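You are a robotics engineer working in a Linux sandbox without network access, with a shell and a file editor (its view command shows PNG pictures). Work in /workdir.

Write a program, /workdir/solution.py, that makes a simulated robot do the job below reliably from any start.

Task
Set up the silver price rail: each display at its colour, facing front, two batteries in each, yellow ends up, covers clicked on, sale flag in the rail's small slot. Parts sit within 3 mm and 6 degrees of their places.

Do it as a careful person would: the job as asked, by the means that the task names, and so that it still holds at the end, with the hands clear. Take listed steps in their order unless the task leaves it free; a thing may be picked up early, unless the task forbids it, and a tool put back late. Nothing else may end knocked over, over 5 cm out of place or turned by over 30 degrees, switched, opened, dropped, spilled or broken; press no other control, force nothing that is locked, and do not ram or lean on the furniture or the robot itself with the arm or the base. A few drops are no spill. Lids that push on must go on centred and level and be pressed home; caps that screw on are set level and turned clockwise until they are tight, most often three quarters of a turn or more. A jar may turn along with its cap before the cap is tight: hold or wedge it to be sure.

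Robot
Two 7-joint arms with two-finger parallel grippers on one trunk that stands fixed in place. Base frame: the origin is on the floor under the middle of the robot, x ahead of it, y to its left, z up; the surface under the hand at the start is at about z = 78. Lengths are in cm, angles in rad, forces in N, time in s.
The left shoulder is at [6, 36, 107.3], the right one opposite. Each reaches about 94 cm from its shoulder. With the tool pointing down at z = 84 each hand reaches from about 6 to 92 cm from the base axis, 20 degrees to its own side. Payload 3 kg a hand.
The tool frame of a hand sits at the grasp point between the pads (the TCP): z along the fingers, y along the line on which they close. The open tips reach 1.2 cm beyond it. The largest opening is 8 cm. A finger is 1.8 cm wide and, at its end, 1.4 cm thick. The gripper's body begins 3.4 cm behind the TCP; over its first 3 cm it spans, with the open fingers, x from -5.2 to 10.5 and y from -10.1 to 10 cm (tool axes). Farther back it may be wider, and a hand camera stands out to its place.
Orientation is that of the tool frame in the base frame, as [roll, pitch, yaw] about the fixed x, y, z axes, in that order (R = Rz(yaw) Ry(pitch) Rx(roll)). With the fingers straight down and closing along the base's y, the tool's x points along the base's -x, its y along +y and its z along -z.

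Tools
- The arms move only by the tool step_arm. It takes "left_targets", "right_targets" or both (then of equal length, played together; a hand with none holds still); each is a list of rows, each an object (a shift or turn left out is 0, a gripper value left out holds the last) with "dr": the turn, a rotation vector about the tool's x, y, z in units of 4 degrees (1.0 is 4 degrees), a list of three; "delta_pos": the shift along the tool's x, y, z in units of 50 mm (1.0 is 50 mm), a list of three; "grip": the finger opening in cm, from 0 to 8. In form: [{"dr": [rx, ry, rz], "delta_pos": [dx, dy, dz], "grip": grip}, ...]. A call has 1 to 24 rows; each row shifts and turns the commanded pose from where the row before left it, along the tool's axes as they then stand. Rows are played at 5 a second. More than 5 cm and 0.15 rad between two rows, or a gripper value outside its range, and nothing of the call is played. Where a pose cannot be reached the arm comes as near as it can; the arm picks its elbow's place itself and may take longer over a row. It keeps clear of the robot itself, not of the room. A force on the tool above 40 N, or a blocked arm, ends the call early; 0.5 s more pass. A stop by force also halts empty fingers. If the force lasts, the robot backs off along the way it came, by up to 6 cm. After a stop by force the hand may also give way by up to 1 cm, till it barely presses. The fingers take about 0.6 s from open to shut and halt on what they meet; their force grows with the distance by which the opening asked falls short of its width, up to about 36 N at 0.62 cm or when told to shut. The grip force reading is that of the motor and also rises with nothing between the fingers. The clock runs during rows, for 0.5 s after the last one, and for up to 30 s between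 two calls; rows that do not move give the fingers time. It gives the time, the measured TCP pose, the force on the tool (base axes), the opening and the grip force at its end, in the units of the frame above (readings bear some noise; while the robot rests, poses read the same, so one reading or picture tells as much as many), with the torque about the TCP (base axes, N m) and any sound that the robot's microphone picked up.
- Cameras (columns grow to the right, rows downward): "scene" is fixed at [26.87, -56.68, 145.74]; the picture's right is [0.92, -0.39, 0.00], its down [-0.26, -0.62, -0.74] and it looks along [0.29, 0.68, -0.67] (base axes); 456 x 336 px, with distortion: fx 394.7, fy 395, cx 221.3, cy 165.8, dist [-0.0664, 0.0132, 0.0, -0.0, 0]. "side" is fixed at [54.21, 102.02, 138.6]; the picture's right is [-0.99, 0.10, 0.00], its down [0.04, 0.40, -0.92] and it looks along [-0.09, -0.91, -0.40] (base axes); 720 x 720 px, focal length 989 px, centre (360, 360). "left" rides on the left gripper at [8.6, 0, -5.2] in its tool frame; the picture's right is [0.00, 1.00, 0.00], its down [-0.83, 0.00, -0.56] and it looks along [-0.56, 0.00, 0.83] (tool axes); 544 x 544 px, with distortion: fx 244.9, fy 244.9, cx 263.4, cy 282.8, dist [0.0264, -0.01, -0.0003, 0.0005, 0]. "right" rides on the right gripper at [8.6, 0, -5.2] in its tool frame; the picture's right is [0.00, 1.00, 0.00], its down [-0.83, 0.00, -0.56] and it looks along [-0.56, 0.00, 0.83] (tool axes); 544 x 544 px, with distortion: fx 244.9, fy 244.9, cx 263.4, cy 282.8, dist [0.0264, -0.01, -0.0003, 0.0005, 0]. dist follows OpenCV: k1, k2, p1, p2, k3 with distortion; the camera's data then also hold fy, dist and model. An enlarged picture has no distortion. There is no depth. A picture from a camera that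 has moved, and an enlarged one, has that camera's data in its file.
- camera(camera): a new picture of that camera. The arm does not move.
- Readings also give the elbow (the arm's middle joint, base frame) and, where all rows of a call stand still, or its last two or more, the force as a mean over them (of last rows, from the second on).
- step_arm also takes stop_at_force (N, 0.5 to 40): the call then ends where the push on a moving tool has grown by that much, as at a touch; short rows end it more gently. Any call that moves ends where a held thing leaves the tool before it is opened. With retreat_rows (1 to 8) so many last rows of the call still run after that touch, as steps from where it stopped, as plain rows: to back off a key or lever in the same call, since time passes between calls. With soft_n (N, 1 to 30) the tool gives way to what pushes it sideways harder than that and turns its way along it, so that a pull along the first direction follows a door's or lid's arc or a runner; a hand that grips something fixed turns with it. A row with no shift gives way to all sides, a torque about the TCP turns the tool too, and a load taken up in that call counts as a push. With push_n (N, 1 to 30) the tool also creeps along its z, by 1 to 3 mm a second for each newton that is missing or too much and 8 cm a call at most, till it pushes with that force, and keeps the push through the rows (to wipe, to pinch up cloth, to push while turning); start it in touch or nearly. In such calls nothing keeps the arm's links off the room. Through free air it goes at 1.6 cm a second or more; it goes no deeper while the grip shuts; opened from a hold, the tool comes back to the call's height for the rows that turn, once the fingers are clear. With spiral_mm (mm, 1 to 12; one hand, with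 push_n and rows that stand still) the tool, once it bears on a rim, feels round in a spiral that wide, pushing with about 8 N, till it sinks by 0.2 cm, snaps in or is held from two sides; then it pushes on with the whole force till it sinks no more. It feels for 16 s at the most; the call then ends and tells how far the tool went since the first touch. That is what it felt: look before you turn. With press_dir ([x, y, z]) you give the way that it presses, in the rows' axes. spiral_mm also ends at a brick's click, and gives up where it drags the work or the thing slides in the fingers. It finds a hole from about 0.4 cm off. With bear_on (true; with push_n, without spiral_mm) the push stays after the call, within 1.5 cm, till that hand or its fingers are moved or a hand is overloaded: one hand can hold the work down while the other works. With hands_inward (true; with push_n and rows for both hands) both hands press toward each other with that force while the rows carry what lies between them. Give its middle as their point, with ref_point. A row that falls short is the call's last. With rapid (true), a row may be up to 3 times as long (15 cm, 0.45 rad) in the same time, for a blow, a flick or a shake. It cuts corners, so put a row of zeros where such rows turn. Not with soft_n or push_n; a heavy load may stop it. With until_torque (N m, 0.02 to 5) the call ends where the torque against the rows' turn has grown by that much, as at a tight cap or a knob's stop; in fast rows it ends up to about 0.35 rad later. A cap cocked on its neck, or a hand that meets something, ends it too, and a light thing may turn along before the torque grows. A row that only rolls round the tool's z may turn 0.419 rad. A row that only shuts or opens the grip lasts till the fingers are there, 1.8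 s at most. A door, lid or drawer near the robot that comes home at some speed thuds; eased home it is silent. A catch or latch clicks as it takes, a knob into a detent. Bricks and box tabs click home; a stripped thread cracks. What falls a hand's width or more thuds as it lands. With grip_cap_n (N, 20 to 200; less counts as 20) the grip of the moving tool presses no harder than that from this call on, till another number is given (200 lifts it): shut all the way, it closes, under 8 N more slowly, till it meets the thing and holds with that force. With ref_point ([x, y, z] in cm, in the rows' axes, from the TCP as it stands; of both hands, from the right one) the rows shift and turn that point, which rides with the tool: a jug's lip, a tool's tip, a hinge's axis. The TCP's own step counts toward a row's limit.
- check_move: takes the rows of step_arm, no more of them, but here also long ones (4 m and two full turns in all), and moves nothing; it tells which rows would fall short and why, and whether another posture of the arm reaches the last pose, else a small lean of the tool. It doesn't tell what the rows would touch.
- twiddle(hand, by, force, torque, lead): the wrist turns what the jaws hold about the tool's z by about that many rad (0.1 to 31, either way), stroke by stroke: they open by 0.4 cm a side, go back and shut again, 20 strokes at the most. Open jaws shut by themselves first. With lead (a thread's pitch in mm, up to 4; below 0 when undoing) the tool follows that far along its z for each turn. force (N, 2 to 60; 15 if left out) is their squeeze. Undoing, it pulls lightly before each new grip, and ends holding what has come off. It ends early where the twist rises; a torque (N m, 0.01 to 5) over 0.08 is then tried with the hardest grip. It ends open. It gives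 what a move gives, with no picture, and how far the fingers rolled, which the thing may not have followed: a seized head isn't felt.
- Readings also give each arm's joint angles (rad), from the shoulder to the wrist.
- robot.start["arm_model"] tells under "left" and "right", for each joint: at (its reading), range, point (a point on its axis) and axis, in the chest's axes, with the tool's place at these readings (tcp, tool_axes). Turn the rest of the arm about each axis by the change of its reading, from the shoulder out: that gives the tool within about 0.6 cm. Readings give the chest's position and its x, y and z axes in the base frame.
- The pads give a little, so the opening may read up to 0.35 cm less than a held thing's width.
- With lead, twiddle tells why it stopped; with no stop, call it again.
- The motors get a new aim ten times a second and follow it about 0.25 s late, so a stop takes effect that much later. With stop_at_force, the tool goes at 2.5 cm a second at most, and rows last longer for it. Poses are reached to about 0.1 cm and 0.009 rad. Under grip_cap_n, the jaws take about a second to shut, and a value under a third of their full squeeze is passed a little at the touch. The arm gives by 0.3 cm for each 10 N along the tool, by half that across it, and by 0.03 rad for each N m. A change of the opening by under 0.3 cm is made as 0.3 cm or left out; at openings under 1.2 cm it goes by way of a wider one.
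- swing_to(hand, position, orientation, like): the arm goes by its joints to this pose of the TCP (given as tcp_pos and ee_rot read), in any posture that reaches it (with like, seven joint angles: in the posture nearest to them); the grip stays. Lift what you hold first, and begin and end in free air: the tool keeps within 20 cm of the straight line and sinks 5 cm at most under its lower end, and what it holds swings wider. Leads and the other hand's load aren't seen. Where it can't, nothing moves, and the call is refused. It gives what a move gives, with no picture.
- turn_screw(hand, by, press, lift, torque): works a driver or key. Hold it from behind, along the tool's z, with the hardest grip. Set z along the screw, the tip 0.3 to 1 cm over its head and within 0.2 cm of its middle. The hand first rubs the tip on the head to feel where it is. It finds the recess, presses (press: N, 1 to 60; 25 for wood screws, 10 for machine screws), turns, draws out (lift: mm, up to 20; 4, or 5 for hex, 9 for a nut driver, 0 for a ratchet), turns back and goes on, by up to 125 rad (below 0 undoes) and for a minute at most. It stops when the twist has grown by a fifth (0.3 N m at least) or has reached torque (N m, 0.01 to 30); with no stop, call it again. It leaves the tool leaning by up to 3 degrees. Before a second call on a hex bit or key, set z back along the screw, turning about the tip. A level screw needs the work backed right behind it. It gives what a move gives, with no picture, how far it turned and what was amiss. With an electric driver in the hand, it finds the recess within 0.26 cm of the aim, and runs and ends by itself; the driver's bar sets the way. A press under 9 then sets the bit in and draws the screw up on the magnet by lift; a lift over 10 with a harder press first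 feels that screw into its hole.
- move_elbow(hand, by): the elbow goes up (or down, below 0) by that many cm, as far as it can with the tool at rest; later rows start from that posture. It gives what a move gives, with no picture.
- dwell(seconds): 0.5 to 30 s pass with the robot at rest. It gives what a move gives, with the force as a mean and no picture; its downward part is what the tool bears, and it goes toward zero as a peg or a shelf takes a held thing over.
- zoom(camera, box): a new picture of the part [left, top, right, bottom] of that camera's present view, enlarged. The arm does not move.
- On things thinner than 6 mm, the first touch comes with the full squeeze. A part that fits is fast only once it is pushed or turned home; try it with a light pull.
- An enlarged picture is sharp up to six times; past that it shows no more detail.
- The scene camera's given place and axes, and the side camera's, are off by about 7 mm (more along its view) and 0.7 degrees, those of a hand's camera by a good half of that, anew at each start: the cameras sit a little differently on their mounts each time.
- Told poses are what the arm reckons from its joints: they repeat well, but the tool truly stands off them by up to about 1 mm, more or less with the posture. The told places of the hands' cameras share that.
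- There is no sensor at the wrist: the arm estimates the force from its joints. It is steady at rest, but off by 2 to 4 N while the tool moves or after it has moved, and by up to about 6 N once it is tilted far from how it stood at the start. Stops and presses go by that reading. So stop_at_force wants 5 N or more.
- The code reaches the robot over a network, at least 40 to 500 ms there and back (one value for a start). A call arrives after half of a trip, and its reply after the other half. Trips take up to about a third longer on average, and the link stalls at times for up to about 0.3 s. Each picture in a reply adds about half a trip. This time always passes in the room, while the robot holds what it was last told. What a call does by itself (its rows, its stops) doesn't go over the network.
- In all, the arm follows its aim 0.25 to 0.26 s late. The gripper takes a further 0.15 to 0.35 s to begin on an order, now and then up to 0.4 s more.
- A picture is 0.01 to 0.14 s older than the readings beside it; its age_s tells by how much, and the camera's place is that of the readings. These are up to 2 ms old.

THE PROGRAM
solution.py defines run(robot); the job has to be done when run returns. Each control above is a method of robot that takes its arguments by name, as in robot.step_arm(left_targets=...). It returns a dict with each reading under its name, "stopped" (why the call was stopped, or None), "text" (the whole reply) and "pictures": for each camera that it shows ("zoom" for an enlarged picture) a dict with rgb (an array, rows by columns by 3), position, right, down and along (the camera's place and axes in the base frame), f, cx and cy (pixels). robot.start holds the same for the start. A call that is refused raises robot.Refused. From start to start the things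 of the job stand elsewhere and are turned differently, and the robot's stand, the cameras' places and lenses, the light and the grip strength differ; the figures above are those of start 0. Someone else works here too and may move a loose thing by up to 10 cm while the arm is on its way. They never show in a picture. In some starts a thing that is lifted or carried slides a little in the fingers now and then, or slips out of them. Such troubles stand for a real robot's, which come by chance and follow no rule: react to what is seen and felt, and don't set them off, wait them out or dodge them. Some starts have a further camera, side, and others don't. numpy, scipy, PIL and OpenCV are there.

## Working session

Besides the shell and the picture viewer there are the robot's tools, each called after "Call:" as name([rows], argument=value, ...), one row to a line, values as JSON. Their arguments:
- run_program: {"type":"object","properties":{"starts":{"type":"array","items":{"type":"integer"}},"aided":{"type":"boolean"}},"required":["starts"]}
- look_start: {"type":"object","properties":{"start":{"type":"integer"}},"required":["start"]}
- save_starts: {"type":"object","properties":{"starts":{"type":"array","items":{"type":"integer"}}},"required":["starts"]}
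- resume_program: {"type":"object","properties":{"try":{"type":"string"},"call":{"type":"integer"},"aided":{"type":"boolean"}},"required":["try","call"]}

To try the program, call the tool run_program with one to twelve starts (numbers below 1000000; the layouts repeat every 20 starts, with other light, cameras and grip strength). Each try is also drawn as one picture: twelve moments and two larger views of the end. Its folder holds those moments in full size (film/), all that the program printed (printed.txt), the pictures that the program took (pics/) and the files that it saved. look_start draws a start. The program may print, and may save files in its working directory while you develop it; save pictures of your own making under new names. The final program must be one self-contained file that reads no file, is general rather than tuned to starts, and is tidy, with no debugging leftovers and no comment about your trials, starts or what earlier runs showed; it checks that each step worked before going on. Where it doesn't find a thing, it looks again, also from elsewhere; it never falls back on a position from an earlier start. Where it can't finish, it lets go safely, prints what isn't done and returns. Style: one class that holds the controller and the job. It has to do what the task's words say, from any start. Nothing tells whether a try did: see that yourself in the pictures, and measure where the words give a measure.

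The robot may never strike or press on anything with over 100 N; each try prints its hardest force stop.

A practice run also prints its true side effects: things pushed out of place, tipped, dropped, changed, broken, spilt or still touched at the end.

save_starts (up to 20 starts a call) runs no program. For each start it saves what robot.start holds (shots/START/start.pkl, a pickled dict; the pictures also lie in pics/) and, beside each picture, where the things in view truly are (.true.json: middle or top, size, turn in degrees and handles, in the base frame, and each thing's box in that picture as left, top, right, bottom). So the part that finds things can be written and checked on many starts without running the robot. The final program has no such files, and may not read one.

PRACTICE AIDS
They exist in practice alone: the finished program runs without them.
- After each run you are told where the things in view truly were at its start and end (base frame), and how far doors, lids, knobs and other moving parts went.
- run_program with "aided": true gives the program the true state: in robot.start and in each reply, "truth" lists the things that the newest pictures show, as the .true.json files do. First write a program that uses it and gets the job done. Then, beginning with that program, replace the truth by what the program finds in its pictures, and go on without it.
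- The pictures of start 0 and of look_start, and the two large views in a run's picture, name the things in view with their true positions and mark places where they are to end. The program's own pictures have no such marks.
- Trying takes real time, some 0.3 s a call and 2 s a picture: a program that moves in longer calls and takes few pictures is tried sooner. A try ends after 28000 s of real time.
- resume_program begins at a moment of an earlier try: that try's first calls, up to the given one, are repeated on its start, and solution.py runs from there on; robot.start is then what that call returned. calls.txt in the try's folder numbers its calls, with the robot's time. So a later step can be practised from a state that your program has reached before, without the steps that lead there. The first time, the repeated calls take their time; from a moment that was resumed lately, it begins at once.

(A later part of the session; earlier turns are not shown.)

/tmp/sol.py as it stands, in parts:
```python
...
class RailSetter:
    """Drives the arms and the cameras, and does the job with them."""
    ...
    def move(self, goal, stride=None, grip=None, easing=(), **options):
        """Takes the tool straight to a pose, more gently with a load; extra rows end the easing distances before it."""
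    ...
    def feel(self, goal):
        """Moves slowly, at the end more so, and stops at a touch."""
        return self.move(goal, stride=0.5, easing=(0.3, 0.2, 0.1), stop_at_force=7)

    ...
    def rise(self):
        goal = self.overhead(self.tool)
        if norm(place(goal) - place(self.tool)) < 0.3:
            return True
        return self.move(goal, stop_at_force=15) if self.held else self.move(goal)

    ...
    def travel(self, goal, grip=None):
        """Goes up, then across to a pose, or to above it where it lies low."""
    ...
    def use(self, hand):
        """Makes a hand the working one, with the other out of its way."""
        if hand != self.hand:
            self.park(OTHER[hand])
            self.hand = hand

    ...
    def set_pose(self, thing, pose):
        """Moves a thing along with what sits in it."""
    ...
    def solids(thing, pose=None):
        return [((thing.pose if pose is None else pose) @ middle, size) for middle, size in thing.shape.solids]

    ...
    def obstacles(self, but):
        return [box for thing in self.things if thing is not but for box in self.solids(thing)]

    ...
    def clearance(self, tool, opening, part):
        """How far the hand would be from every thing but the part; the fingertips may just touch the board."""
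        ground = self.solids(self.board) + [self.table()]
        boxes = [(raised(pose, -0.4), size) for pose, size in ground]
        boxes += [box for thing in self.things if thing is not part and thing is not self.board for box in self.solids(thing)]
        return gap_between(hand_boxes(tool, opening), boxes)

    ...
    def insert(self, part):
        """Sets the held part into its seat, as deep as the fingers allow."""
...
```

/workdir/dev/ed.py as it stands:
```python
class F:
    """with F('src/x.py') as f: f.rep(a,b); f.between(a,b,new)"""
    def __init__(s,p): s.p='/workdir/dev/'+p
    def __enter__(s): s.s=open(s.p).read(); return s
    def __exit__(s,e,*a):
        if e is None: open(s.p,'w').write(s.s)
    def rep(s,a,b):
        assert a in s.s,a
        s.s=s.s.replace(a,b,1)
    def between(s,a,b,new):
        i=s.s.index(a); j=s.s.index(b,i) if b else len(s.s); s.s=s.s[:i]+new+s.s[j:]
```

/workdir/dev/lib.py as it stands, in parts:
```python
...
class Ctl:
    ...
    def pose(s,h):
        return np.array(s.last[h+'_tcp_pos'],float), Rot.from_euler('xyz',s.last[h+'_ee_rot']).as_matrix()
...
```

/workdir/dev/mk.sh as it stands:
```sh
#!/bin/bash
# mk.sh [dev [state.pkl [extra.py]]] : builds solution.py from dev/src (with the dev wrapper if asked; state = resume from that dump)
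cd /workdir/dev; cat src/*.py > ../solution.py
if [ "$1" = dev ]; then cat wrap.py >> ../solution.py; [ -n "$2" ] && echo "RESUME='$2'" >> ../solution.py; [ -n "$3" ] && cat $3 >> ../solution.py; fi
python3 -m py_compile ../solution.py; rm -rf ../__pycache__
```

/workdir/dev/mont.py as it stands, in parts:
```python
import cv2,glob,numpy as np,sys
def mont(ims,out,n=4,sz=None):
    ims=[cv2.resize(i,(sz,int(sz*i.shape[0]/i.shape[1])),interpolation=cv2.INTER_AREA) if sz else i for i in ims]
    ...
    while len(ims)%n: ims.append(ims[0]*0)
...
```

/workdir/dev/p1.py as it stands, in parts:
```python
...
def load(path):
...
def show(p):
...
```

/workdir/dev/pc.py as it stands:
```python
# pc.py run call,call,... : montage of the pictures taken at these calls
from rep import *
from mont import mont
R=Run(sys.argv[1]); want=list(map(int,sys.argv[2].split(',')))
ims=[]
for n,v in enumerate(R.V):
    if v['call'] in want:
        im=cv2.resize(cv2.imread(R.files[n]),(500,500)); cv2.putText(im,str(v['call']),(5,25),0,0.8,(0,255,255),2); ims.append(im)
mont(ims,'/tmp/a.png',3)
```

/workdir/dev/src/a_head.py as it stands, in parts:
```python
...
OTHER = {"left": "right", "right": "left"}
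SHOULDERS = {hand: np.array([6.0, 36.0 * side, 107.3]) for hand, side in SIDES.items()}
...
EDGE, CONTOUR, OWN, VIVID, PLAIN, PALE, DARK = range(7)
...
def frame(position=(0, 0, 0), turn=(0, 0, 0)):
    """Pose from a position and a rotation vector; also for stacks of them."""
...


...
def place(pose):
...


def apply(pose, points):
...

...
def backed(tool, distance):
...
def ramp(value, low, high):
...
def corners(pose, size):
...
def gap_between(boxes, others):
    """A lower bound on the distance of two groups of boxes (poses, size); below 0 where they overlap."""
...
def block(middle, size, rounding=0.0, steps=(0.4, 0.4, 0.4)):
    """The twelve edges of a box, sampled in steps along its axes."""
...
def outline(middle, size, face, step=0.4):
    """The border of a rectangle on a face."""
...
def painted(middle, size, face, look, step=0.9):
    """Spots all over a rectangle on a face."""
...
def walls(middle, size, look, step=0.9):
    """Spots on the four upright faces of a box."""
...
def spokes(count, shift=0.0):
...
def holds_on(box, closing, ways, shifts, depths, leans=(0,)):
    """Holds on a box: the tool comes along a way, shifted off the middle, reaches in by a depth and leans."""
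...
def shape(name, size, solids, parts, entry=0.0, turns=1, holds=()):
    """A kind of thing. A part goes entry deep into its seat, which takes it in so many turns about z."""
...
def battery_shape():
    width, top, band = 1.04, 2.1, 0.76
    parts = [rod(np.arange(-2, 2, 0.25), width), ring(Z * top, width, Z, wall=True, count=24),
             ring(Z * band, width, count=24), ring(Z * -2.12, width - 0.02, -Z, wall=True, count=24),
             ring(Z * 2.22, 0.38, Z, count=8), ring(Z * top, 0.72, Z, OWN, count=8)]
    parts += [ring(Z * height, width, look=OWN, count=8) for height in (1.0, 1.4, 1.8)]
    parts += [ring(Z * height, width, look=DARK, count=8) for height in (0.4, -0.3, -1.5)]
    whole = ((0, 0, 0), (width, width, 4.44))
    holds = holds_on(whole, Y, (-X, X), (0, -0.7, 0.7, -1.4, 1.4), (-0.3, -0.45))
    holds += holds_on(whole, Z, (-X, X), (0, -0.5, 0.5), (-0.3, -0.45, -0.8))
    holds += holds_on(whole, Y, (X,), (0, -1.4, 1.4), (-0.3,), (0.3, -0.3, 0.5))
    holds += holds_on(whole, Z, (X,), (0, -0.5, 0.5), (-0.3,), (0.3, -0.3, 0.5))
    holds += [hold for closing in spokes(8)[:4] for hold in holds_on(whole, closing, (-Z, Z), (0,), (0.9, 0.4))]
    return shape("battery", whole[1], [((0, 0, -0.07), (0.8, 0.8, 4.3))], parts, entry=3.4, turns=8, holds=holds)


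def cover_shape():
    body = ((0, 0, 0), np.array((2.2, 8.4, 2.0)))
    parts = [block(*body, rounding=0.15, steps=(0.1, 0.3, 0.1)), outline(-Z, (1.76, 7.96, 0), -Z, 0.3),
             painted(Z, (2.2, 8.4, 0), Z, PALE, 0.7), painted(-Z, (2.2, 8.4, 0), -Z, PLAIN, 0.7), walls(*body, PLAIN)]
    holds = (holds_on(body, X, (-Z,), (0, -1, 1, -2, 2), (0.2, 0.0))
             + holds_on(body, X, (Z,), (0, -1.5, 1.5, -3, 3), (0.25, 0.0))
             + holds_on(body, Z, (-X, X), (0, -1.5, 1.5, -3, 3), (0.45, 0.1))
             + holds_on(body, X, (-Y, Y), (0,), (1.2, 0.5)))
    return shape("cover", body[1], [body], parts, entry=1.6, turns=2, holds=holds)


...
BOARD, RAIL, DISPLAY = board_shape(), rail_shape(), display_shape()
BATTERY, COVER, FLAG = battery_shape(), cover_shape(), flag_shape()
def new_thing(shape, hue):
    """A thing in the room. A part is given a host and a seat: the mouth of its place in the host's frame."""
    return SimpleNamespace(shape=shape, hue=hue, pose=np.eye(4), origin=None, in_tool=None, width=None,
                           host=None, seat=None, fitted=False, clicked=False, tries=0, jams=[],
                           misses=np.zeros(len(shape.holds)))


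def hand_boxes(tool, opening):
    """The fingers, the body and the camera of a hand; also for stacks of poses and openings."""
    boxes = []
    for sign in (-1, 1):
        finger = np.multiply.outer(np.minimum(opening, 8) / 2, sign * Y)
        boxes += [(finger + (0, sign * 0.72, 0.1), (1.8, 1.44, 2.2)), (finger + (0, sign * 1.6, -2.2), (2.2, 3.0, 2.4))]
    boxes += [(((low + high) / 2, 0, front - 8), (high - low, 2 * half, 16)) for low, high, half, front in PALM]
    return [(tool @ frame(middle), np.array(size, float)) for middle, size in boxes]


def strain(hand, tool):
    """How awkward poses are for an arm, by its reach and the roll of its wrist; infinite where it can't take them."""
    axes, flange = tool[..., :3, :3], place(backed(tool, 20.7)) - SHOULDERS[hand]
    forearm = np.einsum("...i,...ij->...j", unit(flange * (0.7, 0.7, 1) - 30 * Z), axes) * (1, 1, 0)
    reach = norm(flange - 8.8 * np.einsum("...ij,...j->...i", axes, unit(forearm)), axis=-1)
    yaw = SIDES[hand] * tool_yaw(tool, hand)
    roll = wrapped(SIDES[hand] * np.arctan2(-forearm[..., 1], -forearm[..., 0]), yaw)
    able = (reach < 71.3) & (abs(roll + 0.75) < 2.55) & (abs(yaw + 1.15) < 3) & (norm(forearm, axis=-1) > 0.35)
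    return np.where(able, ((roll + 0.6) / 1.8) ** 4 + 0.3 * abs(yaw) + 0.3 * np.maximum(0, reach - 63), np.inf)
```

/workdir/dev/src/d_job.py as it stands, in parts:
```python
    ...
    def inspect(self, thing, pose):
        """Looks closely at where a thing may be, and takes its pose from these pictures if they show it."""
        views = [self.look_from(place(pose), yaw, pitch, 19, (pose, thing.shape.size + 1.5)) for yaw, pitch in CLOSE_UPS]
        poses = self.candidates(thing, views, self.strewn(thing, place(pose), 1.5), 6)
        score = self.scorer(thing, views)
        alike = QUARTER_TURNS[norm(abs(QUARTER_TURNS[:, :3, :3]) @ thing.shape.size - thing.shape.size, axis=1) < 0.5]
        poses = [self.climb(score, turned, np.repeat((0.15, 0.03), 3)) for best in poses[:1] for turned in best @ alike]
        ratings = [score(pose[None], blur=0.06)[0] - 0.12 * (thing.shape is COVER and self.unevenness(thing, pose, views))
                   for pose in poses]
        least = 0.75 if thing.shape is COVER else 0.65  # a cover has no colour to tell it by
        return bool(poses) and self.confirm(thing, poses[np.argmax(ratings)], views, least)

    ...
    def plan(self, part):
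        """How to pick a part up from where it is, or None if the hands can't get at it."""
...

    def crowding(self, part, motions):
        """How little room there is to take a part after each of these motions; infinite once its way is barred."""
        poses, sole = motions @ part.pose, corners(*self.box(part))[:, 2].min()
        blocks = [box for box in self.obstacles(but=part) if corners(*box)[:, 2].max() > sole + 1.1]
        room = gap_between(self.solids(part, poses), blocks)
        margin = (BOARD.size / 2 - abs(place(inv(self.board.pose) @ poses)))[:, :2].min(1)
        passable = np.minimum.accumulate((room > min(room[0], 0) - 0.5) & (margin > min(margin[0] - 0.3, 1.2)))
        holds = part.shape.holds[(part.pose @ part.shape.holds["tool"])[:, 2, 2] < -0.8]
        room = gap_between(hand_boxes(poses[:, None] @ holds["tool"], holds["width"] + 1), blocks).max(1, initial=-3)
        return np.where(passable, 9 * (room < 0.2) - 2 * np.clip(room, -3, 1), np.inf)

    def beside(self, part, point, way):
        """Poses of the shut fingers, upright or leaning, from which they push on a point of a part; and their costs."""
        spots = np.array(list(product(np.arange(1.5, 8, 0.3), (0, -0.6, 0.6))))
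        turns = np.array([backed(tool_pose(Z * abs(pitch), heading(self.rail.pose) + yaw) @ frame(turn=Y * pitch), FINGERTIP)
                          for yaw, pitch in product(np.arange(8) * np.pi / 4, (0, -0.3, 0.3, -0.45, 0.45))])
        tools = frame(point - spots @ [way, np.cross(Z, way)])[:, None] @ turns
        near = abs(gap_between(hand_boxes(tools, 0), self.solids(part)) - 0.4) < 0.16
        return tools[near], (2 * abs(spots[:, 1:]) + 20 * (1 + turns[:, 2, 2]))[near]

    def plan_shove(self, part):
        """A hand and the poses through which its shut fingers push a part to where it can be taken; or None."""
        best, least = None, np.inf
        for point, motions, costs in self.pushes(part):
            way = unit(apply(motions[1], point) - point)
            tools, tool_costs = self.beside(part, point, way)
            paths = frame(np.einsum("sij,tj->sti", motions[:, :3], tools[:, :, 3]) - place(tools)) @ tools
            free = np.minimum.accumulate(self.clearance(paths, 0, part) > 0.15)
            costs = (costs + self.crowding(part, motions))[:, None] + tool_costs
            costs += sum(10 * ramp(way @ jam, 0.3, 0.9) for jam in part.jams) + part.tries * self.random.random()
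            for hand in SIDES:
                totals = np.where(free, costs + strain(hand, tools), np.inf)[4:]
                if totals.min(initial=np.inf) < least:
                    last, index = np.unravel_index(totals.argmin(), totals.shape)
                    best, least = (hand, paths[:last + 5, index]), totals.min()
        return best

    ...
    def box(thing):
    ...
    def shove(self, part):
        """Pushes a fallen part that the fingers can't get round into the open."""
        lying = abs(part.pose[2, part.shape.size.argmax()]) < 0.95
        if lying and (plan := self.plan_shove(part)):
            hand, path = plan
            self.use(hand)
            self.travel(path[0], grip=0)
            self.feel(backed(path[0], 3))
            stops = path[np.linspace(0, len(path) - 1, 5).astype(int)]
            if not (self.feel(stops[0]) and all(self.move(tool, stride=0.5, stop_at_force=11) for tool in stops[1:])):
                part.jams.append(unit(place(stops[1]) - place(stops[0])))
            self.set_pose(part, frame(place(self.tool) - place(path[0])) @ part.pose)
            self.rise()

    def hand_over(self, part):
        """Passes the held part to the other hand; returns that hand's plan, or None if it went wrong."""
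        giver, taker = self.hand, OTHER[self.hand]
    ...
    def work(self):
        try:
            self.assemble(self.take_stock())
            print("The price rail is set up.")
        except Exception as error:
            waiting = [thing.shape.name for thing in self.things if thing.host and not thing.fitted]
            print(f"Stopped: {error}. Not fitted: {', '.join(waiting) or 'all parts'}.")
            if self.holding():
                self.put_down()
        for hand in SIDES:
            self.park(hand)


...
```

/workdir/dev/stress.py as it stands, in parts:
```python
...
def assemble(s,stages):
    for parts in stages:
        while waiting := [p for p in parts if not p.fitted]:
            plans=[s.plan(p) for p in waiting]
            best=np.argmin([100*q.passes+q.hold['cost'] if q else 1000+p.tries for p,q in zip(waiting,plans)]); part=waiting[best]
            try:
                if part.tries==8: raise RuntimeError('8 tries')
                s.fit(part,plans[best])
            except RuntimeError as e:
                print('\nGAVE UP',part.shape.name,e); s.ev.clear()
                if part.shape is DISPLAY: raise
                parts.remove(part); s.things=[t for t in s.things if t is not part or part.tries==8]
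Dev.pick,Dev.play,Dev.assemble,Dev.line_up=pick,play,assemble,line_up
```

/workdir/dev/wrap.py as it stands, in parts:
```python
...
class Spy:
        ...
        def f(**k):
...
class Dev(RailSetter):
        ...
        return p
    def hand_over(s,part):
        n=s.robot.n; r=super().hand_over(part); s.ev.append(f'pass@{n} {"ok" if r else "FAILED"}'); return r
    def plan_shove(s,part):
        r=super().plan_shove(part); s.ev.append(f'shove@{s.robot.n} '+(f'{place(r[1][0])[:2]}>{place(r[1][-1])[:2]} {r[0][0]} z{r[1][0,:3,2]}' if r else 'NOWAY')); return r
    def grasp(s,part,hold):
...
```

```bash
cd /workdir/dev; python3 - <<'E'
from ed import F
with F('src/a_head.py') as f:
    f.rep("""    able = (reach < 71.3) & (abs(roll + 0.75) < 2.55) & (abs(yaw + 1.15) < 3) & (norm(forearm, axis=-1) > 0.35)
""","""    able = (reach < 71.3) & (abs(roll + 0.75) < 2.55) & (abs(yaw + 1.15) < 3) & (norm(forearm, axis=-1) > 0.35)
    able &= norm(flange + SHOULDERS[hand] - SHOULDERS[OTHER[hand]], axis=-1) > 36
""")
    f.rep("""    holds += [hold for closing in spokes(8)[:4] for hold in holds_on(whole, closing, (-Z, Z), (0,), (0.9, 0.4))]
""","""    for closing in spokes(8)[:4]:
        holds += holds_on(whole, closing, (-Z, Z), (0,), (0.9, 0.4))
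        holds += holds_on(whole, closing, (-Z, Z), (0,), (0.9,), (0.5, -0.5))
""")
    f.rep("""    parts = [block(*body, rounding=0.15, steps=(0.1, 0.3, 0.1)), outline(-Z, (1.76, 7.96, 0), -Z, 0.3),
             painted(Z, (2.2, 8.4, 0), Z, PALE, 0.7), painted(-Z, (2.2, 8.4, 0), -Z, PLAIN, 0.7), walls(*body, PLAIN)]
""","""    parts = [block(*body, rounding=0.15, steps=(0.1, 0.3, 0.1)), outline(-Z, (1.76, 7.96, 0), -Z, 0.3),
             painted(Z, (2.2, 8.4, 0), Z, PALE, 0.7), painted(-Z, (2.2, 8.4, 0), -Z, PLAIN), walls(*body, PLAIN)]
""")
    f.rep("tries=0, jams=[],","tries=0, shoves=[],")
with F('src/d_job.py') as f:
    f.rep("least = 0.75 if","least = 0.72 if")
    f.rep('''        """A hand and the poses through which its shut fingers push a part to where it can be taken; or None."""
''','''        """How the shut fingers push a part to where it can be taken, best away from the rail; or None."""
''')
    f.rep("""            costs = (costs + self.crowding(part, motions))[:, None] + tool_costs
            costs += sum(10 * ramp(way @ jam, 0.3, 0.9) for jam in part.jams) + part.tries * self.random.random()
""","""            tried = [ramp(way @ shove.way, 0.3, 0.9) for shove in part.shoves if norm(point - shove.point) < 2]
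            costs = (costs + self.crowding(part, motions))[:, None] + tool_costs
            costs += 10 * sum(tried) + 3 * max(0, way @ self.rail.pose[:3, 0])
""")
    f.rep("""                    best, least = (hand, paths[:last + 5, index]), totals.min()
""","""                    best = SimpleNamespace(hand=hand, path=paths[:last + 5, index], point=point, way=way)
                    least = totals.min()
""")
    f.between("        lying = abs(part.pose[2, part.shape.size.argmax()])","    def hand_over","""        lying = abs(part.pose[2, part.shape.size.argmax()]) < 0.95
        if lying and (plan := self.plan_shove(part)):
            part.shoves.append(plan)
            first, *stops = plan.path[np.linspace(0, len(plan.path) - 1, 5).astype(int)]
            self.use(plan.hand)
            self.travel(first, grip=0)
            self.feel(backed(first, 3))
            free = self.feel(first)
            for tool in stops:
                free = free and self.move(tool, stride=0.5, stop_at_force=11)
            self.set_pose(part, frame(place(self.tool) - place(first)) @ part.pose)
            self.rise()

""")
with F('wrap.py') as f:
    f.rep("""(f'{place(r[1][0])[:2]}>{place(r[1][-1])[:2]} {r[0][0]} z{r[1][0,:3,2]}' if r else 'NOWAY')""","""(f'{place(r.path[0])[:2]}>{place(r.path[-1])[:2]} {r.hand[0]} z{r.path[0,:3,2]}' if r else 'NOWAY')""")
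with F('stress.py') as f:
    f.rep("parts.remove(part);","parts[:]=[p for p in parts if p is not part];")
E
./mk.sh; cat p1.py; ls ../runs/050_start{0,2,5,7}/state_* | tr '\n' ' '
```

```text
# offline planner test from a state dump
from off import *
SH={x.name:x for x in (BOARD,RAIL,DISPLAY,BATTERY,COVER,FLAG)}
def load(path):
    c=RailSetter.__new__(RailSetter); c.random=np.random.default_rng(0); c.held=None
    th,rest=pickle.load(open(path,'rb')); vars(c).update(rest)
    c.things=[SimpleNamespace(**{**vars(new_thing(SH[t["shape"]],None)),**t,'shape':SH[t['shape']]}) for t in th]
    for t in c.things: t.host=None if t.host is None else c.things[t.host]
    c.rail,c.board=c.things[:2]; return c
def show(p):
    return 'None' if not p else f"{p.hand[0]} passes {p.passes} at {place(p.hold['tool'])} way {p.hold['tool'][:3,2]} cl {p.hold['tool'][:3,1]} c {p.hold['cost']:.1f}"
if __name__=='__main__':
    print({k:len(v.holds) for k,v in SH.items()})
    import glob
    for f in sorted(glob.glob('/workdir/runs/021_start7/state_*'))+sorted(glob.glob('/workdir/runs/021_start3/state_*'),key=lambda f:int(f.split('_')[-1][:-4]))[3::3]:
        c=load(f); print(f)
        kind=next(k for k in (DISPLAY,BATTERY,COVER,FLAG) if any(t.shape is k and not t.fitted for t in c.things))
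        for t in c.things:
            if t.shape is kind and not t.fitted:
                t0=time.time(); p=c.plan(t); print('  ',t.shape.name,place(t.pose),show(p),'%.2f'%(time.time()-t0), p and '%.2f %.2f'%(tool_yaw(c.grasp_pose(t,p.hold)),tool_yaw(c.goal(t)@p.turn@p.hold['tool'])))
../runs/050_start0/state_112.pkl ../runs/050_start0/state_132.pkl ../runs/050_start0/state_155.pkl ../runs/050_start0/state_177.pkl ../runs/050_start0/state_198.pkl ../runs/050_start0/state_219.pkl ../runs/050_start0/state_24.pkl ../runs/050_start0/state_242.pkl ../runs/050_start0/state_262.pkl ../runs/050_start0/state_286.pkl ../runs/050_start0/state_306.pkl ../runs/050_start0/state_331.pkl ../runs/050_start0/state_379.pkl ../runs/050_start0/state_401.pkl ../runs/050_start0/state_424.pkl ../runs/050_start0/state_445.pkl ../runs/050_start0/state_469.pkl ../runs/050_start0/state_48.pkl ../runs/050_start0/state_70.pkl ../runs/050_start0/state_92.pkl ../runs/050_start2/state_112.pkl ../runs/050_start2/state_132.pkl ../runs/050_start2/state_153.pkl ../runs/050_start2/state_173.pkl ../runs/050_start2/state_193.pkl ../runs/050_start2/state_227.pkl ../runs/050_start2/state_24.pkl ../runs/050_start2/state_249.pkl ../runs/050_start2/state_269.pkl ../runs/050_start2/state_289.pkl ../runs/050_start2/state_301.pkl ../runs/050_start2/state_321.pkl ../runs/050_start2/state_343.pkl ../runs/050_start2/state_355.pkl ../runs/050_start2/state_367.pkl ../runs/050_start2/state_379.pkl ../runs/050_start2/state_391.pkl ../runs/050_start2/state_405.pkl ../runs/050_start2/state_47.pkl ../runs/050_start2/state_69.pkl ../runs/050_start2/state_90.pkl ../runs/050_start5/state_109.pkl ../runs/050_start5/state_140.pkl ../runs/050_start5/state_159.pkl ../runs/050_start5/state_178.pkl ../runs/050_start5/state_199.pkl ../runs/050_start5/state_218.pkl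 ../runs/050_start5/state_237.pkl ../runs/050_start5/state_24.pkl ../runs/050_start5/state_46.pkl ../runs/050_start5/state_68.pkl ../runs/050_start5/state_88.pkl ../runs/050_start7/state_142.pkl ../runs/050_start7/state_168.pkl ../runs/050_start7/state_188.pkl ../runs/050_start7/state_208.pkl ../runs/050_start7/state_230.pkl ../runs/050_start7/state_24.pkl ../runs/050_start7/state_250.pkl ../runs/050_start7/state_271.pkl ../runs/050_start7/state_295.pkl ../runs/050_start7/state_315.pkl ../runs/050_start7/state_336.pkl ../runs/050_start7/state_363.pkl ../runs/050_start7/state_387.pkl ../runs/050_start7/state_411.pkl ../runs/050_start7/state_429.pkl ../runs/050_start7/state_447.pkl ../runs/050_start7/state_47.pkl ../runs/050_start7/state_603.pkl ../runs/050_start7/state_67.pkl ../runs/050_start7/state_761.pkl ../runs/050_start7/state_779.pkl ../runs/050_start7/state_797.pkl ../runs/050_start7/state_91.pkl 
```

```bash
cd /workdir/dev; cat > p6.py <<'E'
from p1 import *
def sh(c,r): return None if not r else (r.hand,apply(inv(c.rail.pose),place(r.path[[0,-1]]))[:,:2].round(1).tolist(),r.way.round(1),r.path[0,:3,2].round(2))
for f,kind in (('050_start2/state_343',BATTERY),('050_start5/state_109',DISPLAY),('050_start0/state_469',COVER),('050_start7/state_411',COVER)):
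    c=load('../runs/'+f+'.pkl'); print(f)
    for t in c.things:
        if t.shape is kind and not t.fitted:
            t0=time.time(); p=c.plan(t); print(' ',place(inv(c.rail.pose)@t.pose),t.pose[:3,2],t.pose[:3,1],show(p),'%.1f s'%(time.time()-t0))
            if not p:
                for _ in range(4):
                    r=c.plan_shove(t); print('    ',sh(c,r))
                    if not r: break
                    t.shoves.append(r)
c=load('../runs/050_start2/state_343.pkl'); b=[t for t in c.things if t.shape is BATTERY and not t.fitted][0]
z=place(c.board.pose)[2]-0.2
for x in (-3.2,-4,-5,-6,-7,-8,-12):
    o=[]
    for y in (-22,-16,-12,-8,-2,4,10,15):
        p=apply(c.rail.pose,(x,y,0)); p[2]=z+2.22; b.pose=frame(p); q=c.plan(b); o.append(q.passes if q else '-')
    print(x,*o)
E
python3 p6.py
```

```text
050_start2/state_343Traceback (most recent call last):
  File "/workdir/dev/p6.py", line 7, in <module>
    t0=time.time(); p=c.plan(t); print(' ',place(inv(c.rail.pose)@t.pose),t.pose[:3,2],t.pose[:3,1],show(p),'%.1f s'%(time.time()-t0))
                      ~~~~~~^^^
  File "/tmp/sol.py", line 1024, in plan
    plan = self.choose(part, {hand: costs + strain(hand, tools) + (hand != self.hand) for hand in SIDES})
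  File "/tmp/sol.py", line 1004, in choose
    cost, hand, index = min((cost, hand, index) for hand, costs in taking_costs.items()
                        ~~~^^^^^^^^^^^^^^^^^^^^^^^^^^^^^^^^^^^^^^^^^^^^^^^^^^^^^^^^^^^^
                            for index, cost in enumerate(costs + part.misses + to_go[hand]))
                            ^^^^^^^^^^^^^^^^^^^^^^^^^^^^^^^^^^^^^^^^^^^^^^^^^^^^^^^^^^^^^^^^
  File "/tmp/sol.py", line 1005, in <genexpr>
    for index, cost in enumerate(costs + part.misses + to_go[hand]))
                                 ~~~~~~^~~~~~~~~~~~~
ValueError: operands could not be broadcast together with shapes (176,) (144,) 
```

```bash
cd /workdir/dev; sed -i "s/'shape':SH\[t\['shape'\]\]}/'shape':SH[t['shape']],'misses':np.zeros(len(SH[t['shape']].holds))}/" p1.py wrap.py; grep -c "'misses'" p1.py wrap.py; python3 p6.py
```

```text
p1.py:1
wrap.py:1
050_start2/state_343
  [-6.25 -9.68  0.84] [-0.  0.  1.] [ 0.  1. -0.] r passes 2 at [-0.58  0.    1.62] way [ 0.48 -0.   -0.88] cl [0. 1. 0.] c 1.5 1.2 s
050_start5/state_109
  [-10.88  -8.31  -0.05] [-0.92  0.01  0.4 ] [0.01 1.   0.  ] None 0.2 s
     ('left', [[-10.8, -0.5], [-10.8, -3.3]], array([-0., -1.,  0.]), array([ 0.,  0., -1.]))
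     ('left', [[-10.8, -0.5], [-10.8, -3.3]], array([-0., -1.,  0.]), array([ 0.,  0., -1.]))
     ('left', [[-10.8, -0.5], [-10.8, -3.3]], array([-0., -1.,  0.]), array([ 0.,  0., -1.]))
     ('left', [[-10.8, -0.5], [-10.8, -3.3]], array([-0., -1.,  0.]), array([ 0.,  0., -1.]))
050_start0/state_469
  [-9.42  3.14 -0.75] [-0.62 -0.01 -0.78] [ 0.   -1.    0.01] None 0.2 s
     ('left', [[-6.7, 6.5], [-8.9, 7.1]], array([-1. , -0.1,  0. ]), array([ 0.,  0., -1.]))
     ('left', [[-6.7, -0.2], [-8.9, -0.8]], array([-1.,  0.,  0.]), array([ 0.,  0., -1.]))
     ('left', [[-6.7, 3.2], [-9.5, 3.1]], array([-1., -0.,  0.]), array([ 0.,  0., -1.]))
     ('right', [[-9.4, -4.7], [-9.4, -1.9]], array([-0.,  1.,  0.]), array([ 0.,  0., -1.]))
  [-11.1   14.    -0.44] [ 1. -0. -0.] [-0.   -1.    0.01] None 0.3 s
     ('left', [[-8.7, 17.3], [-10.8, 17.8]], array([-1., -0.,  0.]), array([ 0.,  0., -1.]))
     ('left', [[-8.7, 10.7], [-10.8, 10.1]], array([-1. ,  0.1,  0. ]), array([ 0.,  0., -1.]))
     ('left', [[-8.7, 14.0], [-11.5, 14.0]], array([-1.,  0., -0.]), array([ 0.,  0., -1.]))
     ('left', [[-13.5, 10.7], [-11.4, 10.1]], array([1., 0., 0.]), array([ 0.,  0., -1.]))
050_start7/state_411
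  [-10.34  13.76  -0.59] [-0.04  0.    1.  ] [-0.02 -1.    0.  ] None 0.3 s
     ('left', [[-7.9, 17.0], [-10.5, 17.6]], array([-1., -0.,  0.]), array([ 0.,  0., -1.]))
     ('left', [[-8.0, 10.4], [-11.3, 10.0]], array([-1. ,  0.1,  0. ]), array([ 0.,  0., -1.]))
     ('left', [[-7.9, 13.8], [-10.7, 13.8]], array([-1., -0., -0.]), array([ 0.,  0., -1.]))
     ('left', [[-10.3, 7.8], [-10.3, 12.0]], array([-0.,  1.,  0.]), array([ 0.,  0., -1.]))
-3.2 2 2 2 2 2 2 2 2
-4 0 0 0 0 0 0 0 0
-5 0 0 0 0 0 0 0 0
-6 0 0 2 2 2 2 2 -
-7 0 0 0 0 0 0 0 0
-8 0 0 0 0 0 0 0 0
-12 0 0 0 0 0 0 0 0
```

```bash
cd /workdir/dev; cat > /tmp/q.py <<'E'
import sys; sys.path.insert(0,'/workdir/dev')
from p1 import *
c=load('/workdir/runs/050_start5/state_109.pkl')
t=[t for t in c.things if t.shape is DISPLAY and not t.fitted][0]
whole=((0,0,0),(2.2,8.4,6.8))
for d in (0.45,0,-0.3,-0.5,-0.7):
  for h in holds_on(whole,Z,(-X,X),(0,3),(d,))[::2]:
    tool=t.pose@h[0]
    if tool[2,2]>-0.65: continue
    hb=hand_boxes(tool,7.8)
    print(d,place(inv(c.rail.pose)@tool),'clear %.2f'%c.clearance(tool,7.8,t),[(o.shape.name,round(float(gap_between(hb,c.solids(o))),2)) for o in c.things if o is not t and gap_between(hb,c.solids(o))<0.5])
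print([(o.shape.name,place(inv(c.rail.pose)@o.pose).round(1)) for o in c.things if o.shape is COVER])
E
python3 /tmp/q.py; python3 pc.py 050_start5 102,104,106,108
```

```text
0.45 [-10.63  -8.31   0.54] clear -3.90 [('rail', -1.93), ('parts board', -1.1), ('display', -3.9), ('cover', 0.5)]
0.45 [-10.65 -11.31   0.54] clear -3.07 [('rail', -1.93), ('parts board', -1.1), ('display', -3.07), ('cover', 0.47)]
0 [-10.45  -8.32   0.96] clear -3.90 [('rail', -1.52), ('parts board', -0.69), ('display', -3.9)]
0 [-10.47 -11.32   0.95] clear -3.07 [('rail', -1.52), ('parts board', -0.69), ('display', -3.07)]
-0.3 [-10.33  -8.32   1.23] clear -3.90 [('rail', -1.24), ('parts board', -0.41), ('display', -3.9)]
-0.3 [-10.35 -11.32   1.23] clear -3.07 [('rail', -1.25), ('parts board', -0.42), ('display', -3.07)]
-0.5 [-10.25  -8.32   1.42] clear -3.90 [('rail', -1.06), ('parts board', -0.23), ('display', -3.9)]
-0.5 [-10.27 -11.32   1.41] clear -3.07 [('rail', -1.06), ('parts board', -0.23), ('display', -3.07)]
-0.7 [-10.17  -8.32   1.6 ] clear -3.90 [('rail', -0.88), ('parts board', -0.05), ('display', -3.9)]
-0.7 [-10.19 -11.32   1.6 ] clear -2.87 [('rail', -0.88), ('parts board', -0.05), ('display', -2.87)]
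[('cover', array([-15.2,  -8.2,  -0.5])), ('cover', array([-15. ,   3.2,  -0.5])), ('cover', array([-15. ,  14.6,  -0.5]))]Traceback (most recent call last):
  File "/workdir/dev/pc.py", line 9, in <module>
    mont(ims,'/tmp/a.png',3)
    ~~~~^^^^^^^^^^^^^^^^^^^^
  File "/workdir/dev/mont.py", line 4, in mont
    H=max(i.shape[0] for i in ims);W=max(i.shape[1] for i in ims)
ValueError: max() iterable argument is empty
```

View /tmp/a.png

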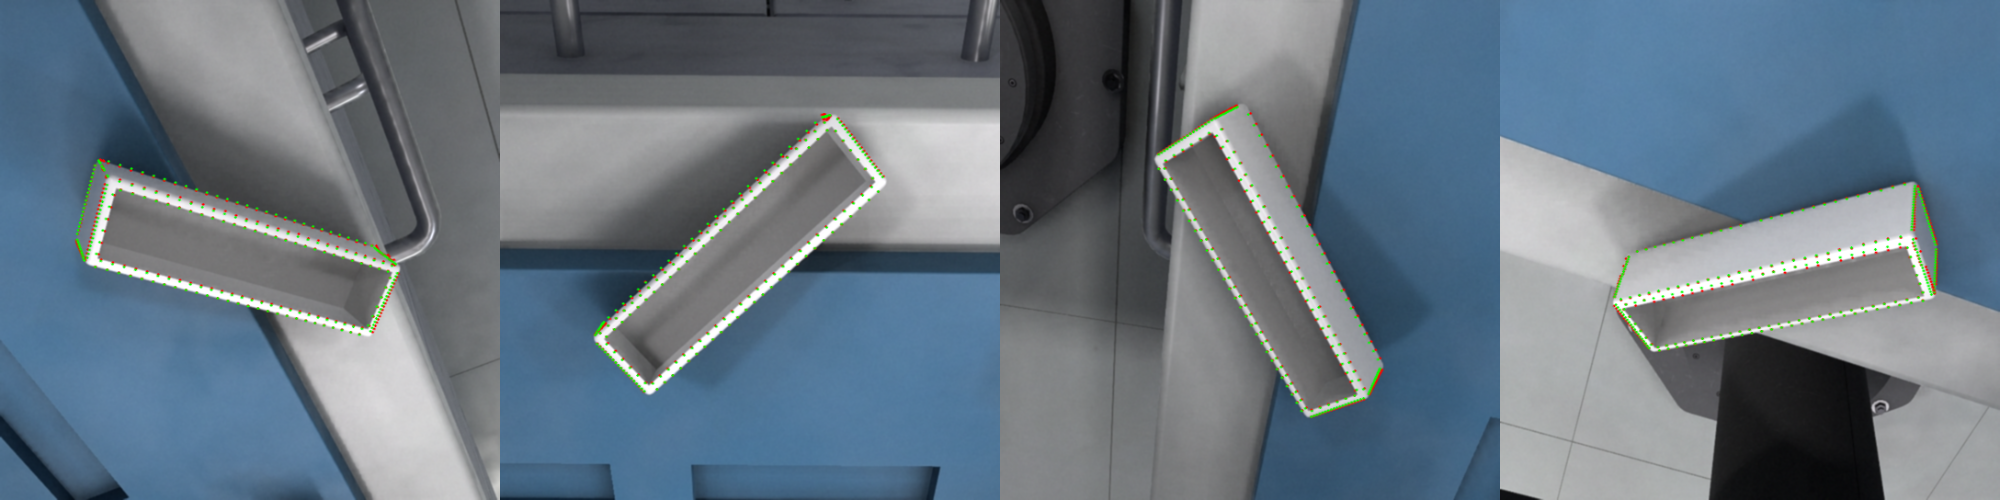

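```bash
cd /workdir/dev; python3 - <<'E'
from ed import F
with F('src/a_head.py') as f:
    f.rep('''def hand_boxes(tool''','''def loose(thing):
    """Tells whether a thing is a part that still waits to be fitted."""
    return thing.host is not None and not thing.fitted


def hand_boxes(tool''')
with F('src/d_job.py') as f:
    f.rep("""            if part.host and not part.fitted and part is not thing and part is not self.held \\
                    and gap_between([self.box(part)], [self.box(thing)]) < 4:
""","""            near = gap_between([self.box(part)], [self.box(thing)]) < 4
            if near and loose(part) and part is not thing and part is not self.held:
""")
    f.rep("for thing in self.things if thing.host and not thing.fitted]","for thing in self.things if loose(thing)]")
    f.between("    def crowding(","    def beside(",'''    def crowding(self, part, motions):
        """How little room there is to take a part after each of these motions; more where it would push a neighbour."""
        poses, sole = motions @ part.pose, corners(*self.box(part))[:, 2].min()
        margin = (BOARD.size / 2 - abs(place(inv(self.board.pose) @ poses)))[:, :2].min(1)
        costs, blocks = np.where(np.minimum.accumulate(margin) > min(margin[0] - 0.3, 1.2), 0, np.inf), []
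        for thing in self.things:
            boxes = [box for box in self.solids(thing) if corners(*box)[:, 2].max() > sole + 1.1]
            if boxes and thing is not part:
                room = np.minimum.accumulate(gap_between(self.solids(part, poses), boxes))
                costs += np.where(room > min(room[0], 0) - 0.5, 0, 8 if loose(thing) else np.inf)
                blocks += boxes
        holds = part.shape.holds[(part.pose @ part.shape.holds["tool"])[:, 2, 2] < -0.8]
        room = gap_between(hand_boxes(poses[:, None] @ holds["tool"], holds["width"] + 1), blocks).max(1, initial=-3)
        return costs + 9 * (room < 0.2) - 2 * np.clip(room, -3, 1)

''')
E
python3 p6.py | head -22; cat > one.py <<'E'

# harness: only the first stage that has waiting parts
def assemble(s,stages): RailSetter.assemble(s,[next(p for p in stages if any(not x.fitted for x in p))])
Dev.assemble=assemble
E
./mk.sh dev /workdir/runs/050_start5/state_109.pkl one.py
```

```text
050_start2/state_343
  [-6.25 -9.68  0.84] [-0.  0.  1.] [ 0.  1. -0.] r passes 2 at [-0.58  0.    1.62] way [ 0.48 -0.   -0.88] cl [0. 1. 0.] c 1.5 1.2 s
050_start5/state_109
  [-10.88  -8.31  -0.05] [-0.92  0.01  0.4 ] [0.01 1.   0.  ] None 0.2 s
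     ('left', [[-5.5, -4.9], [-13.0, -2.9]], array([-1., -0.,  0.]), array([ 0.3 ,  0.  , -0.96]))
     ('left', [[-10.8, -0.5], [-10.8, -3.3]], array([-0., -1.,  0.]), array([ 0.,  0., -1.]))
     ('left', [[-5.5, -4.9], [-13.0, -2.9]], array([-1., -0.,  0.]), array([ 0.3 ,  0.  , -0.96]))
     ('left', [[-10.8, -0.5], [-10.8, -3.3]], array([-0., -1.,  0.]), array([ 0.,  0., -1.]))
050_start0/state_469
  [-9.42  3.14 -0.75] [-0.62 -0.01 -0.78] [ 0.   -1.    0.01] None 0.3 s
     ('left', [[-6.7, 6.5], [-8.9, 7.1]], array([-1. , -0.1,  0. ]), array([ 0.,  0., -1.]))
     ('left', [[-6.7, -0.2], [-8.9, -0.8]], array([-1.,  0.,  0.]), array([ 0.,  0., -1.]))
     ('left', [[-6.7, 3.2], [-9.5, 3.1]], array([-1., -0.,  0.]), array([ 0.,  0., -1.]))
     ('right', [[-9.4, -4.7], [-9.4, -1.9]], array([-0.,  1.,  0.]), array([ 0.,  0., -1.]))
  [-11.1   14.    -0.44] [ 1. -0. -0.] [-0.   -1.    0.01] None 0.3 s
     ('left', [[-8.7, 17.3], [-10.8, 17.8]], array([-1., -0.,  0.]), array([ 0.,  0., -1.]))
     ('left', [[-8.7, 10.7], [-10.8, 10.1]], array([-1. ,  0.1,  0. ]), array([ 0.,  0., -1.]))
     ('left', [[-8.7, 14.0], [-11.5, 14.0]], array([-1.,  0., -0.]), array([ 0.,  0., -1.]))
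     ('left', [[-13.5, 10.7], [-11.4, 10.1]], array([1., 0., 0.]), array([ 0.,  0., -1.]))
050_start7/state_411
  [-10.34  13.76  -0.59] [-0.04  0.    1.  ] [-0.02 -1.    0.  ] None 0.3 s
     ('left', [[-7.9, 17.0], [-10.5, 17.6]], array([-1., -0.,  0.]), array([ 0.,  0., -1.]))
```

Call:
resume_program(try="050_start5", call=109, aided=true)

```text
start 5: the program ran to its end; ended at 549 s after 129 calls; force stops 0; side effects: wj hood1 on the floor; picture: runs/052_start5/film.png
truly, at the start (base frame, cm): price display middle [48.5, 19.1, 82.0], turned -90.0 degrees; battery middle [48.0, -1.0, 81.9], turned -90.0 degrees; battery middle [48.0, -5.5, 81.9], turned -90.0 degrees; price display middle [48.5, 7.7, 82.0], turned -90.0 degrees; battery middle [48.0, -10.0, 81.9], turned -90.0 degrees; battery middle [43.0, -1.0, 81.9], turned -90.0 degrees; price display middle [48.5, 30.5, 82.0], turned -90.0 degrees; battery middle [43.0, -5.5, 81.9], turned -90.0 degrees; battery middle [43.0, -10.0, 81.9], turned -90.0 degrees; sale flag middle [56.8, -8.5, 83.6], turned -90.0 degrees; battery cover middle [42.5, 19.1, 80.4], turned -90.0 degrees; battery cover middle [42.5, 7.7, 80.4], turned -90.0 degrees; battery cover middle [42.5, 30.5, 80.4], turned -90.0 degrees; parts board middle [50.3, 11.5, 79.6], turned -90.0 degrees; price rail middle [57.5, 16.0, 80.9], turned -90.0 degrees; crumpled paper middle [68.1, 9.5, 79.6]
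truly, at the end (base frame, cm): price display middle [57.5, 28.5, 84.4], turned -90.0 degrees; battery middle [48.0, -1.0, 81.9], turned -90.0 degrees; battery middle [48.0, -5.5, 81.9], turned -90.0 degrees; price display middle [57.5, 18.5, 84.4], turned -90.0 degrees; battery middle [48.0, -10.0, 81.9], turned -90.0 degrees; battery middle [43.0, -1.0, 81.9], turned -90.0 degrees; price display middle [57.5, 8.5, 84.4], turned -90.0 degrees; battery middle [43.0, -5.5, 81.9], turned -90.0 degrees; battery middle [43.0, -10.0, 81.9], turned -90.0 degrees; sale flag middle [56.8, -8.5, 83.6], turned -90.0 degrees; battery cover middle [42.5, 19.1, 80.4], turned -90.0 degrees; battery cover middle [21.0, 18.0, 1.0], turned 124.0 degrees; battery cover middle [42.5, 30.5, 80.4], turned -90.0 degrees
truly, parts that move: right bench drawer slides from 0 (shut) to 380 (open) mm: 0 at the start, 0 to 0 on the way, 0 at the end
dL0- NOPLAN shove@0 [51.92 11.03]>[44.42 13.02] l z[ 0.3   0.   -0.96] refind@6 [-11.3  -8.4   0.1] up0.4; dL0- NOPLAN shove@18 [46.14 15.3 ]>[46.14 12.5 ] l z[ 0.  0. -1.] refind@25 [-11.3  -8.5   0.1] up0.4; dL0- NOPLAN shove@37 [51.89 11.7 ]>[44.31 13.65] l z[ 0.21 -0.21 -0.96] refind@45 [-11.7  -8.7   0.3] up0.4; dL0- NOPLAN shove@59 [50.53 11.51]>[44.17 12.78] l z[ 0.  0. -1.] refind@67 [-16.1  -9.    0.5] up-0.3 ERR[  0.09  -0.06   0.81  -0.3  105.72  90.  ]; dR1 nofit dis M9 0.65 pass@88 ok pass@101 ok; The price rail is set up.
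real 654 cpu 115 pics 37
```

```bash
cd /workdir/dev; python3 - <<'E'
from ed import F
with F('src/d_job.py') as f:
    f.between("    def crowding(","    def beside(",'''    def crowding(self, part, motions):
        """How little room there is to take a part after each of these motions; infinite once its way is barred."""
        poses, sole = motions @ part.pose, corners(*self.box(part))[:, 2].min()
        blocks = [box for box in self.obstacles(but=part) if corners(*box)[:, 2].max() > sole + 1.1]
        room = gap_between(self.solids(part, poses), blocks)
        margin = (BOARD.size / 2 - abs(place(inv(self.board.pose) @ poses)))[:, :2].min(1)
        passable = np.minimum.accumulate((room > min(room[0], 0) - 0.5) & (margin > min(margin[0] - 0.3, 1.2)))
        holds = part.shape.holds[(part.pose @ part.shape.holds["tool"])[:, 2, 2] < -0.8]
        room = gap_between(hand_boxes(poses[:, None] @ holds["tool"], holds["width"] + 1), blocks).max(1, initial=-3)
        return np.where(passable, 9 * (room < 0.2) - 2 * np.clip(room, -3, 1), np.inf)

''')
E
./mk.sh dev /workdir/runs/050_start7/state_411.pkl one.py
```

```text
(no output)
```

Call:
resume_program(try="050_start7", call=411, aided=true)

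```text
start 7: the program ran to its end; ended at 818 s after 46 calls; force stops 0; side effects: none; picture: runs/053_start7/film.png
truly, at the start (base frame, cm): price display middle [63.5, 4.1, 82.0], turned -90.0 degrees; battery middle [63.0, -16.0, 81.9], turned -90.0 degrees; battery middle [63.0, -20.5, 81.9], turned -90.0 degrees; price display middle [63.5, -7.3, 82.0], turned -90.0 degrees; battery middle [63.0, -25.0, 81.9], turned -90.0 degrees; battery middle [58.0, -16.0, 81.9], turned -90.0 degrees; price display middle [63.5, 15.5, 82.0], turned -90.0 degrees; battery middle [58.0, -20.5, 81.9], turned -90.0 degrees; battery middle [58.0, -25.0, 81.9], turned -90.0 degrees; sale flag middle [71.8, -23.5, 83.6], turned -90.0 degrees; battery cover middle [57.5, 4.1, 80.4], turned -90.0 degrees; battery cover middle [58.0, -10.0, 80.4], turned 84.0 degrees; battery cover middle [57.5, 15.5, 80.4], turned -90.0 degrees; parts board middle [65.3, -3.5, 79.6], turned -90.0 degrees; price rail middle [72.5, 1.0, 80.9], turned -90.0 degrees
truly, at the end (base frame, cm): price display middle [72.5, 13.5, 84.4], turned -90.0 degrees; battery middle [72.5, 11.5, 86.6], turned -91.0 degrees; battery middle [72.5, 1.5, 86.6], turned -78.0 degrees; price display middle [72.5, 3.5, 84.4], turned -90.0 degrees; battery middle [72.6, -8.5, 86.6], turned -90.0 degrees; battery middle [72.5, 15.5, 86.6], turned -45.0 degrees; price display middle [72.5, -6.5, 84.4], turned -90.0 degrees; battery middle [72.5, 5.5, 86.6], turned -12.0 degrees; battery middle [72.6, -4.5, 86.6], turned -90.0 degrees; sale flag middle [71.6, -23.5, 83.6], turned -90.0 degrees; battery cover middle [72.5, 3.5, 88.2], turned -90.0 degrees; battery cover middle [72.5, -6.5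, 88.2], turned 90.0 degrees; battery cover middle [72.5, 13.5, 88.2], turned -90.0 degrees
truly, parts that move: right bench drawer slides from 0 (shut) to 380 (open) mm: 0 at the start, 0 to 0 on the way, 0 at the end
cL0- NOPLAN shove@0 [64.67 18.02]>[62.   18.62] l z[ 0.  0. -1.] refind@8 [-11.9  13.6  -0.6] up1.0; cL1; The price rail is set up.
real 178 cpu 23 pics 13
```

```bash
cd /workdir/dev; ./mk.sh dev /workdir/runs/050_start0/state_469.pkl one.py
```

```text
(no output)
```

Call:
resume_program(try="050_start0", call=469, aided=true)

```text
start 0: the program ran to its end; ended at 1337 s after 156 calls; force stops 0; side effects: none; picture: runs/054_start0/film.png
truly, at the start (base frame, cm): price display middle [53.5, 4.1, 82.0], turned -90.0 degrees; battery middle [53.0, -16.0, 81.9], turned -90.0 degrees; battery middle [53.0, -20.5, 81.9], turned -90.0 degrees; price display middle [53.5, -7.3, 82.0], turned -90.0 degrees; battery middle [53.0, -25.0, 81.9], turned -90.0 degrees; battery middle [48.0, -16.0, 81.9], turned -90.0 degrees; price display middle [53.5, 15.5, 82.0], turned -90.0 degrees; battery middle [48.0, -20.5, 81.9], turned -90.0 degrees; battery middle [48.0, -25.0, 81.9], turned -90.0 degrees; sale flag middle [61.8, -23.5, 83.6], turned -90.0 degrees; battery cover middle [47.5, 4.1, 80.4], turned -90.0 degrees; battery cover middle [46.1, -10.5, 80.4], turned 142.0 degrees; battery cover middle [47.5, 15.5, 80.4], turned -90.0 degrees; delivery note middle [74.4, -20.0, 78.0], turned -95.0 degrees; parts board middle [55.2, -3.5, 79.6], turned -90.0 degrees; crumpled paper middle [73.1, -5.6, 79.6]
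truly, at the end (base frame, cm): price display middle [62.5, 13.5, 84.4], turned -90.0 degrees; battery middle [62.5, 11.4, 86.6], turned -47.0 degrees; battery middle [62.5, 1.6, 86.6], turned -43.0 degrees; price display middle [62.5, 3.5, 84.4], turned -90.0 degrees; battery middle [62.6, -8.5, 86.6], turned -135.0 degrees; battery middle [62.5, 15.4, 86.6], turned -45.0 degrees; price display middle [62.5, -6.5, 84.4], turned -90.0 degrees; battery middle [62.5, 5.5, 86.6], turned -89.0 degrees; battery middle [62.5, -4.5, 86.6], turned -141.0 degrees; sale flag middle [61.6, -23.5, 83.6], turned -90.0 degrees; battery cover middle [62.5, 3.5, 88.2], turned -90.0 degrees; battery cover middle [62.5, -6.5, 88.2], turned 90.0 degrees; battery cover middle [62.5, 13.5, 88.2], turned -90.0 degrees
truly, parts that move: right bench drawer slides from 0 (shut) to 380 (open) mm: 0 at the start, 0 to 0 on the way, 0 at the end
cL0- NOPLAN shove@0 [55.77  7.47]>[53.6   8.12] l z[ 0.  0. -1.] refind@8 [-10.5   3.2  -0.5] up-1.0; cL0- NOPLAN shove@20 [53.83 18.3 ]>[51.7  18.84] l z[ 0.  0. -1.] refind@28 [-12.3  13.9  -0.4] up-0.0; cL1 pass@47 ok pass@60 ok; cL0- NOPLAN shove@95 [54.78  1.17]>[51.64  0.28] l z[ 0.  0. -1.] refind@103 [-12.4   3.2  -0.5] up-1.0; cR1 pass@122 ok; The price rail is set up.
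real 638 cpu 72 pics 43
```

```bash
cd /workdir/dev; ./mk.sh dev /workdir/runs/050_start2/state_343.pkl one.py
```

```text
(no output)
```

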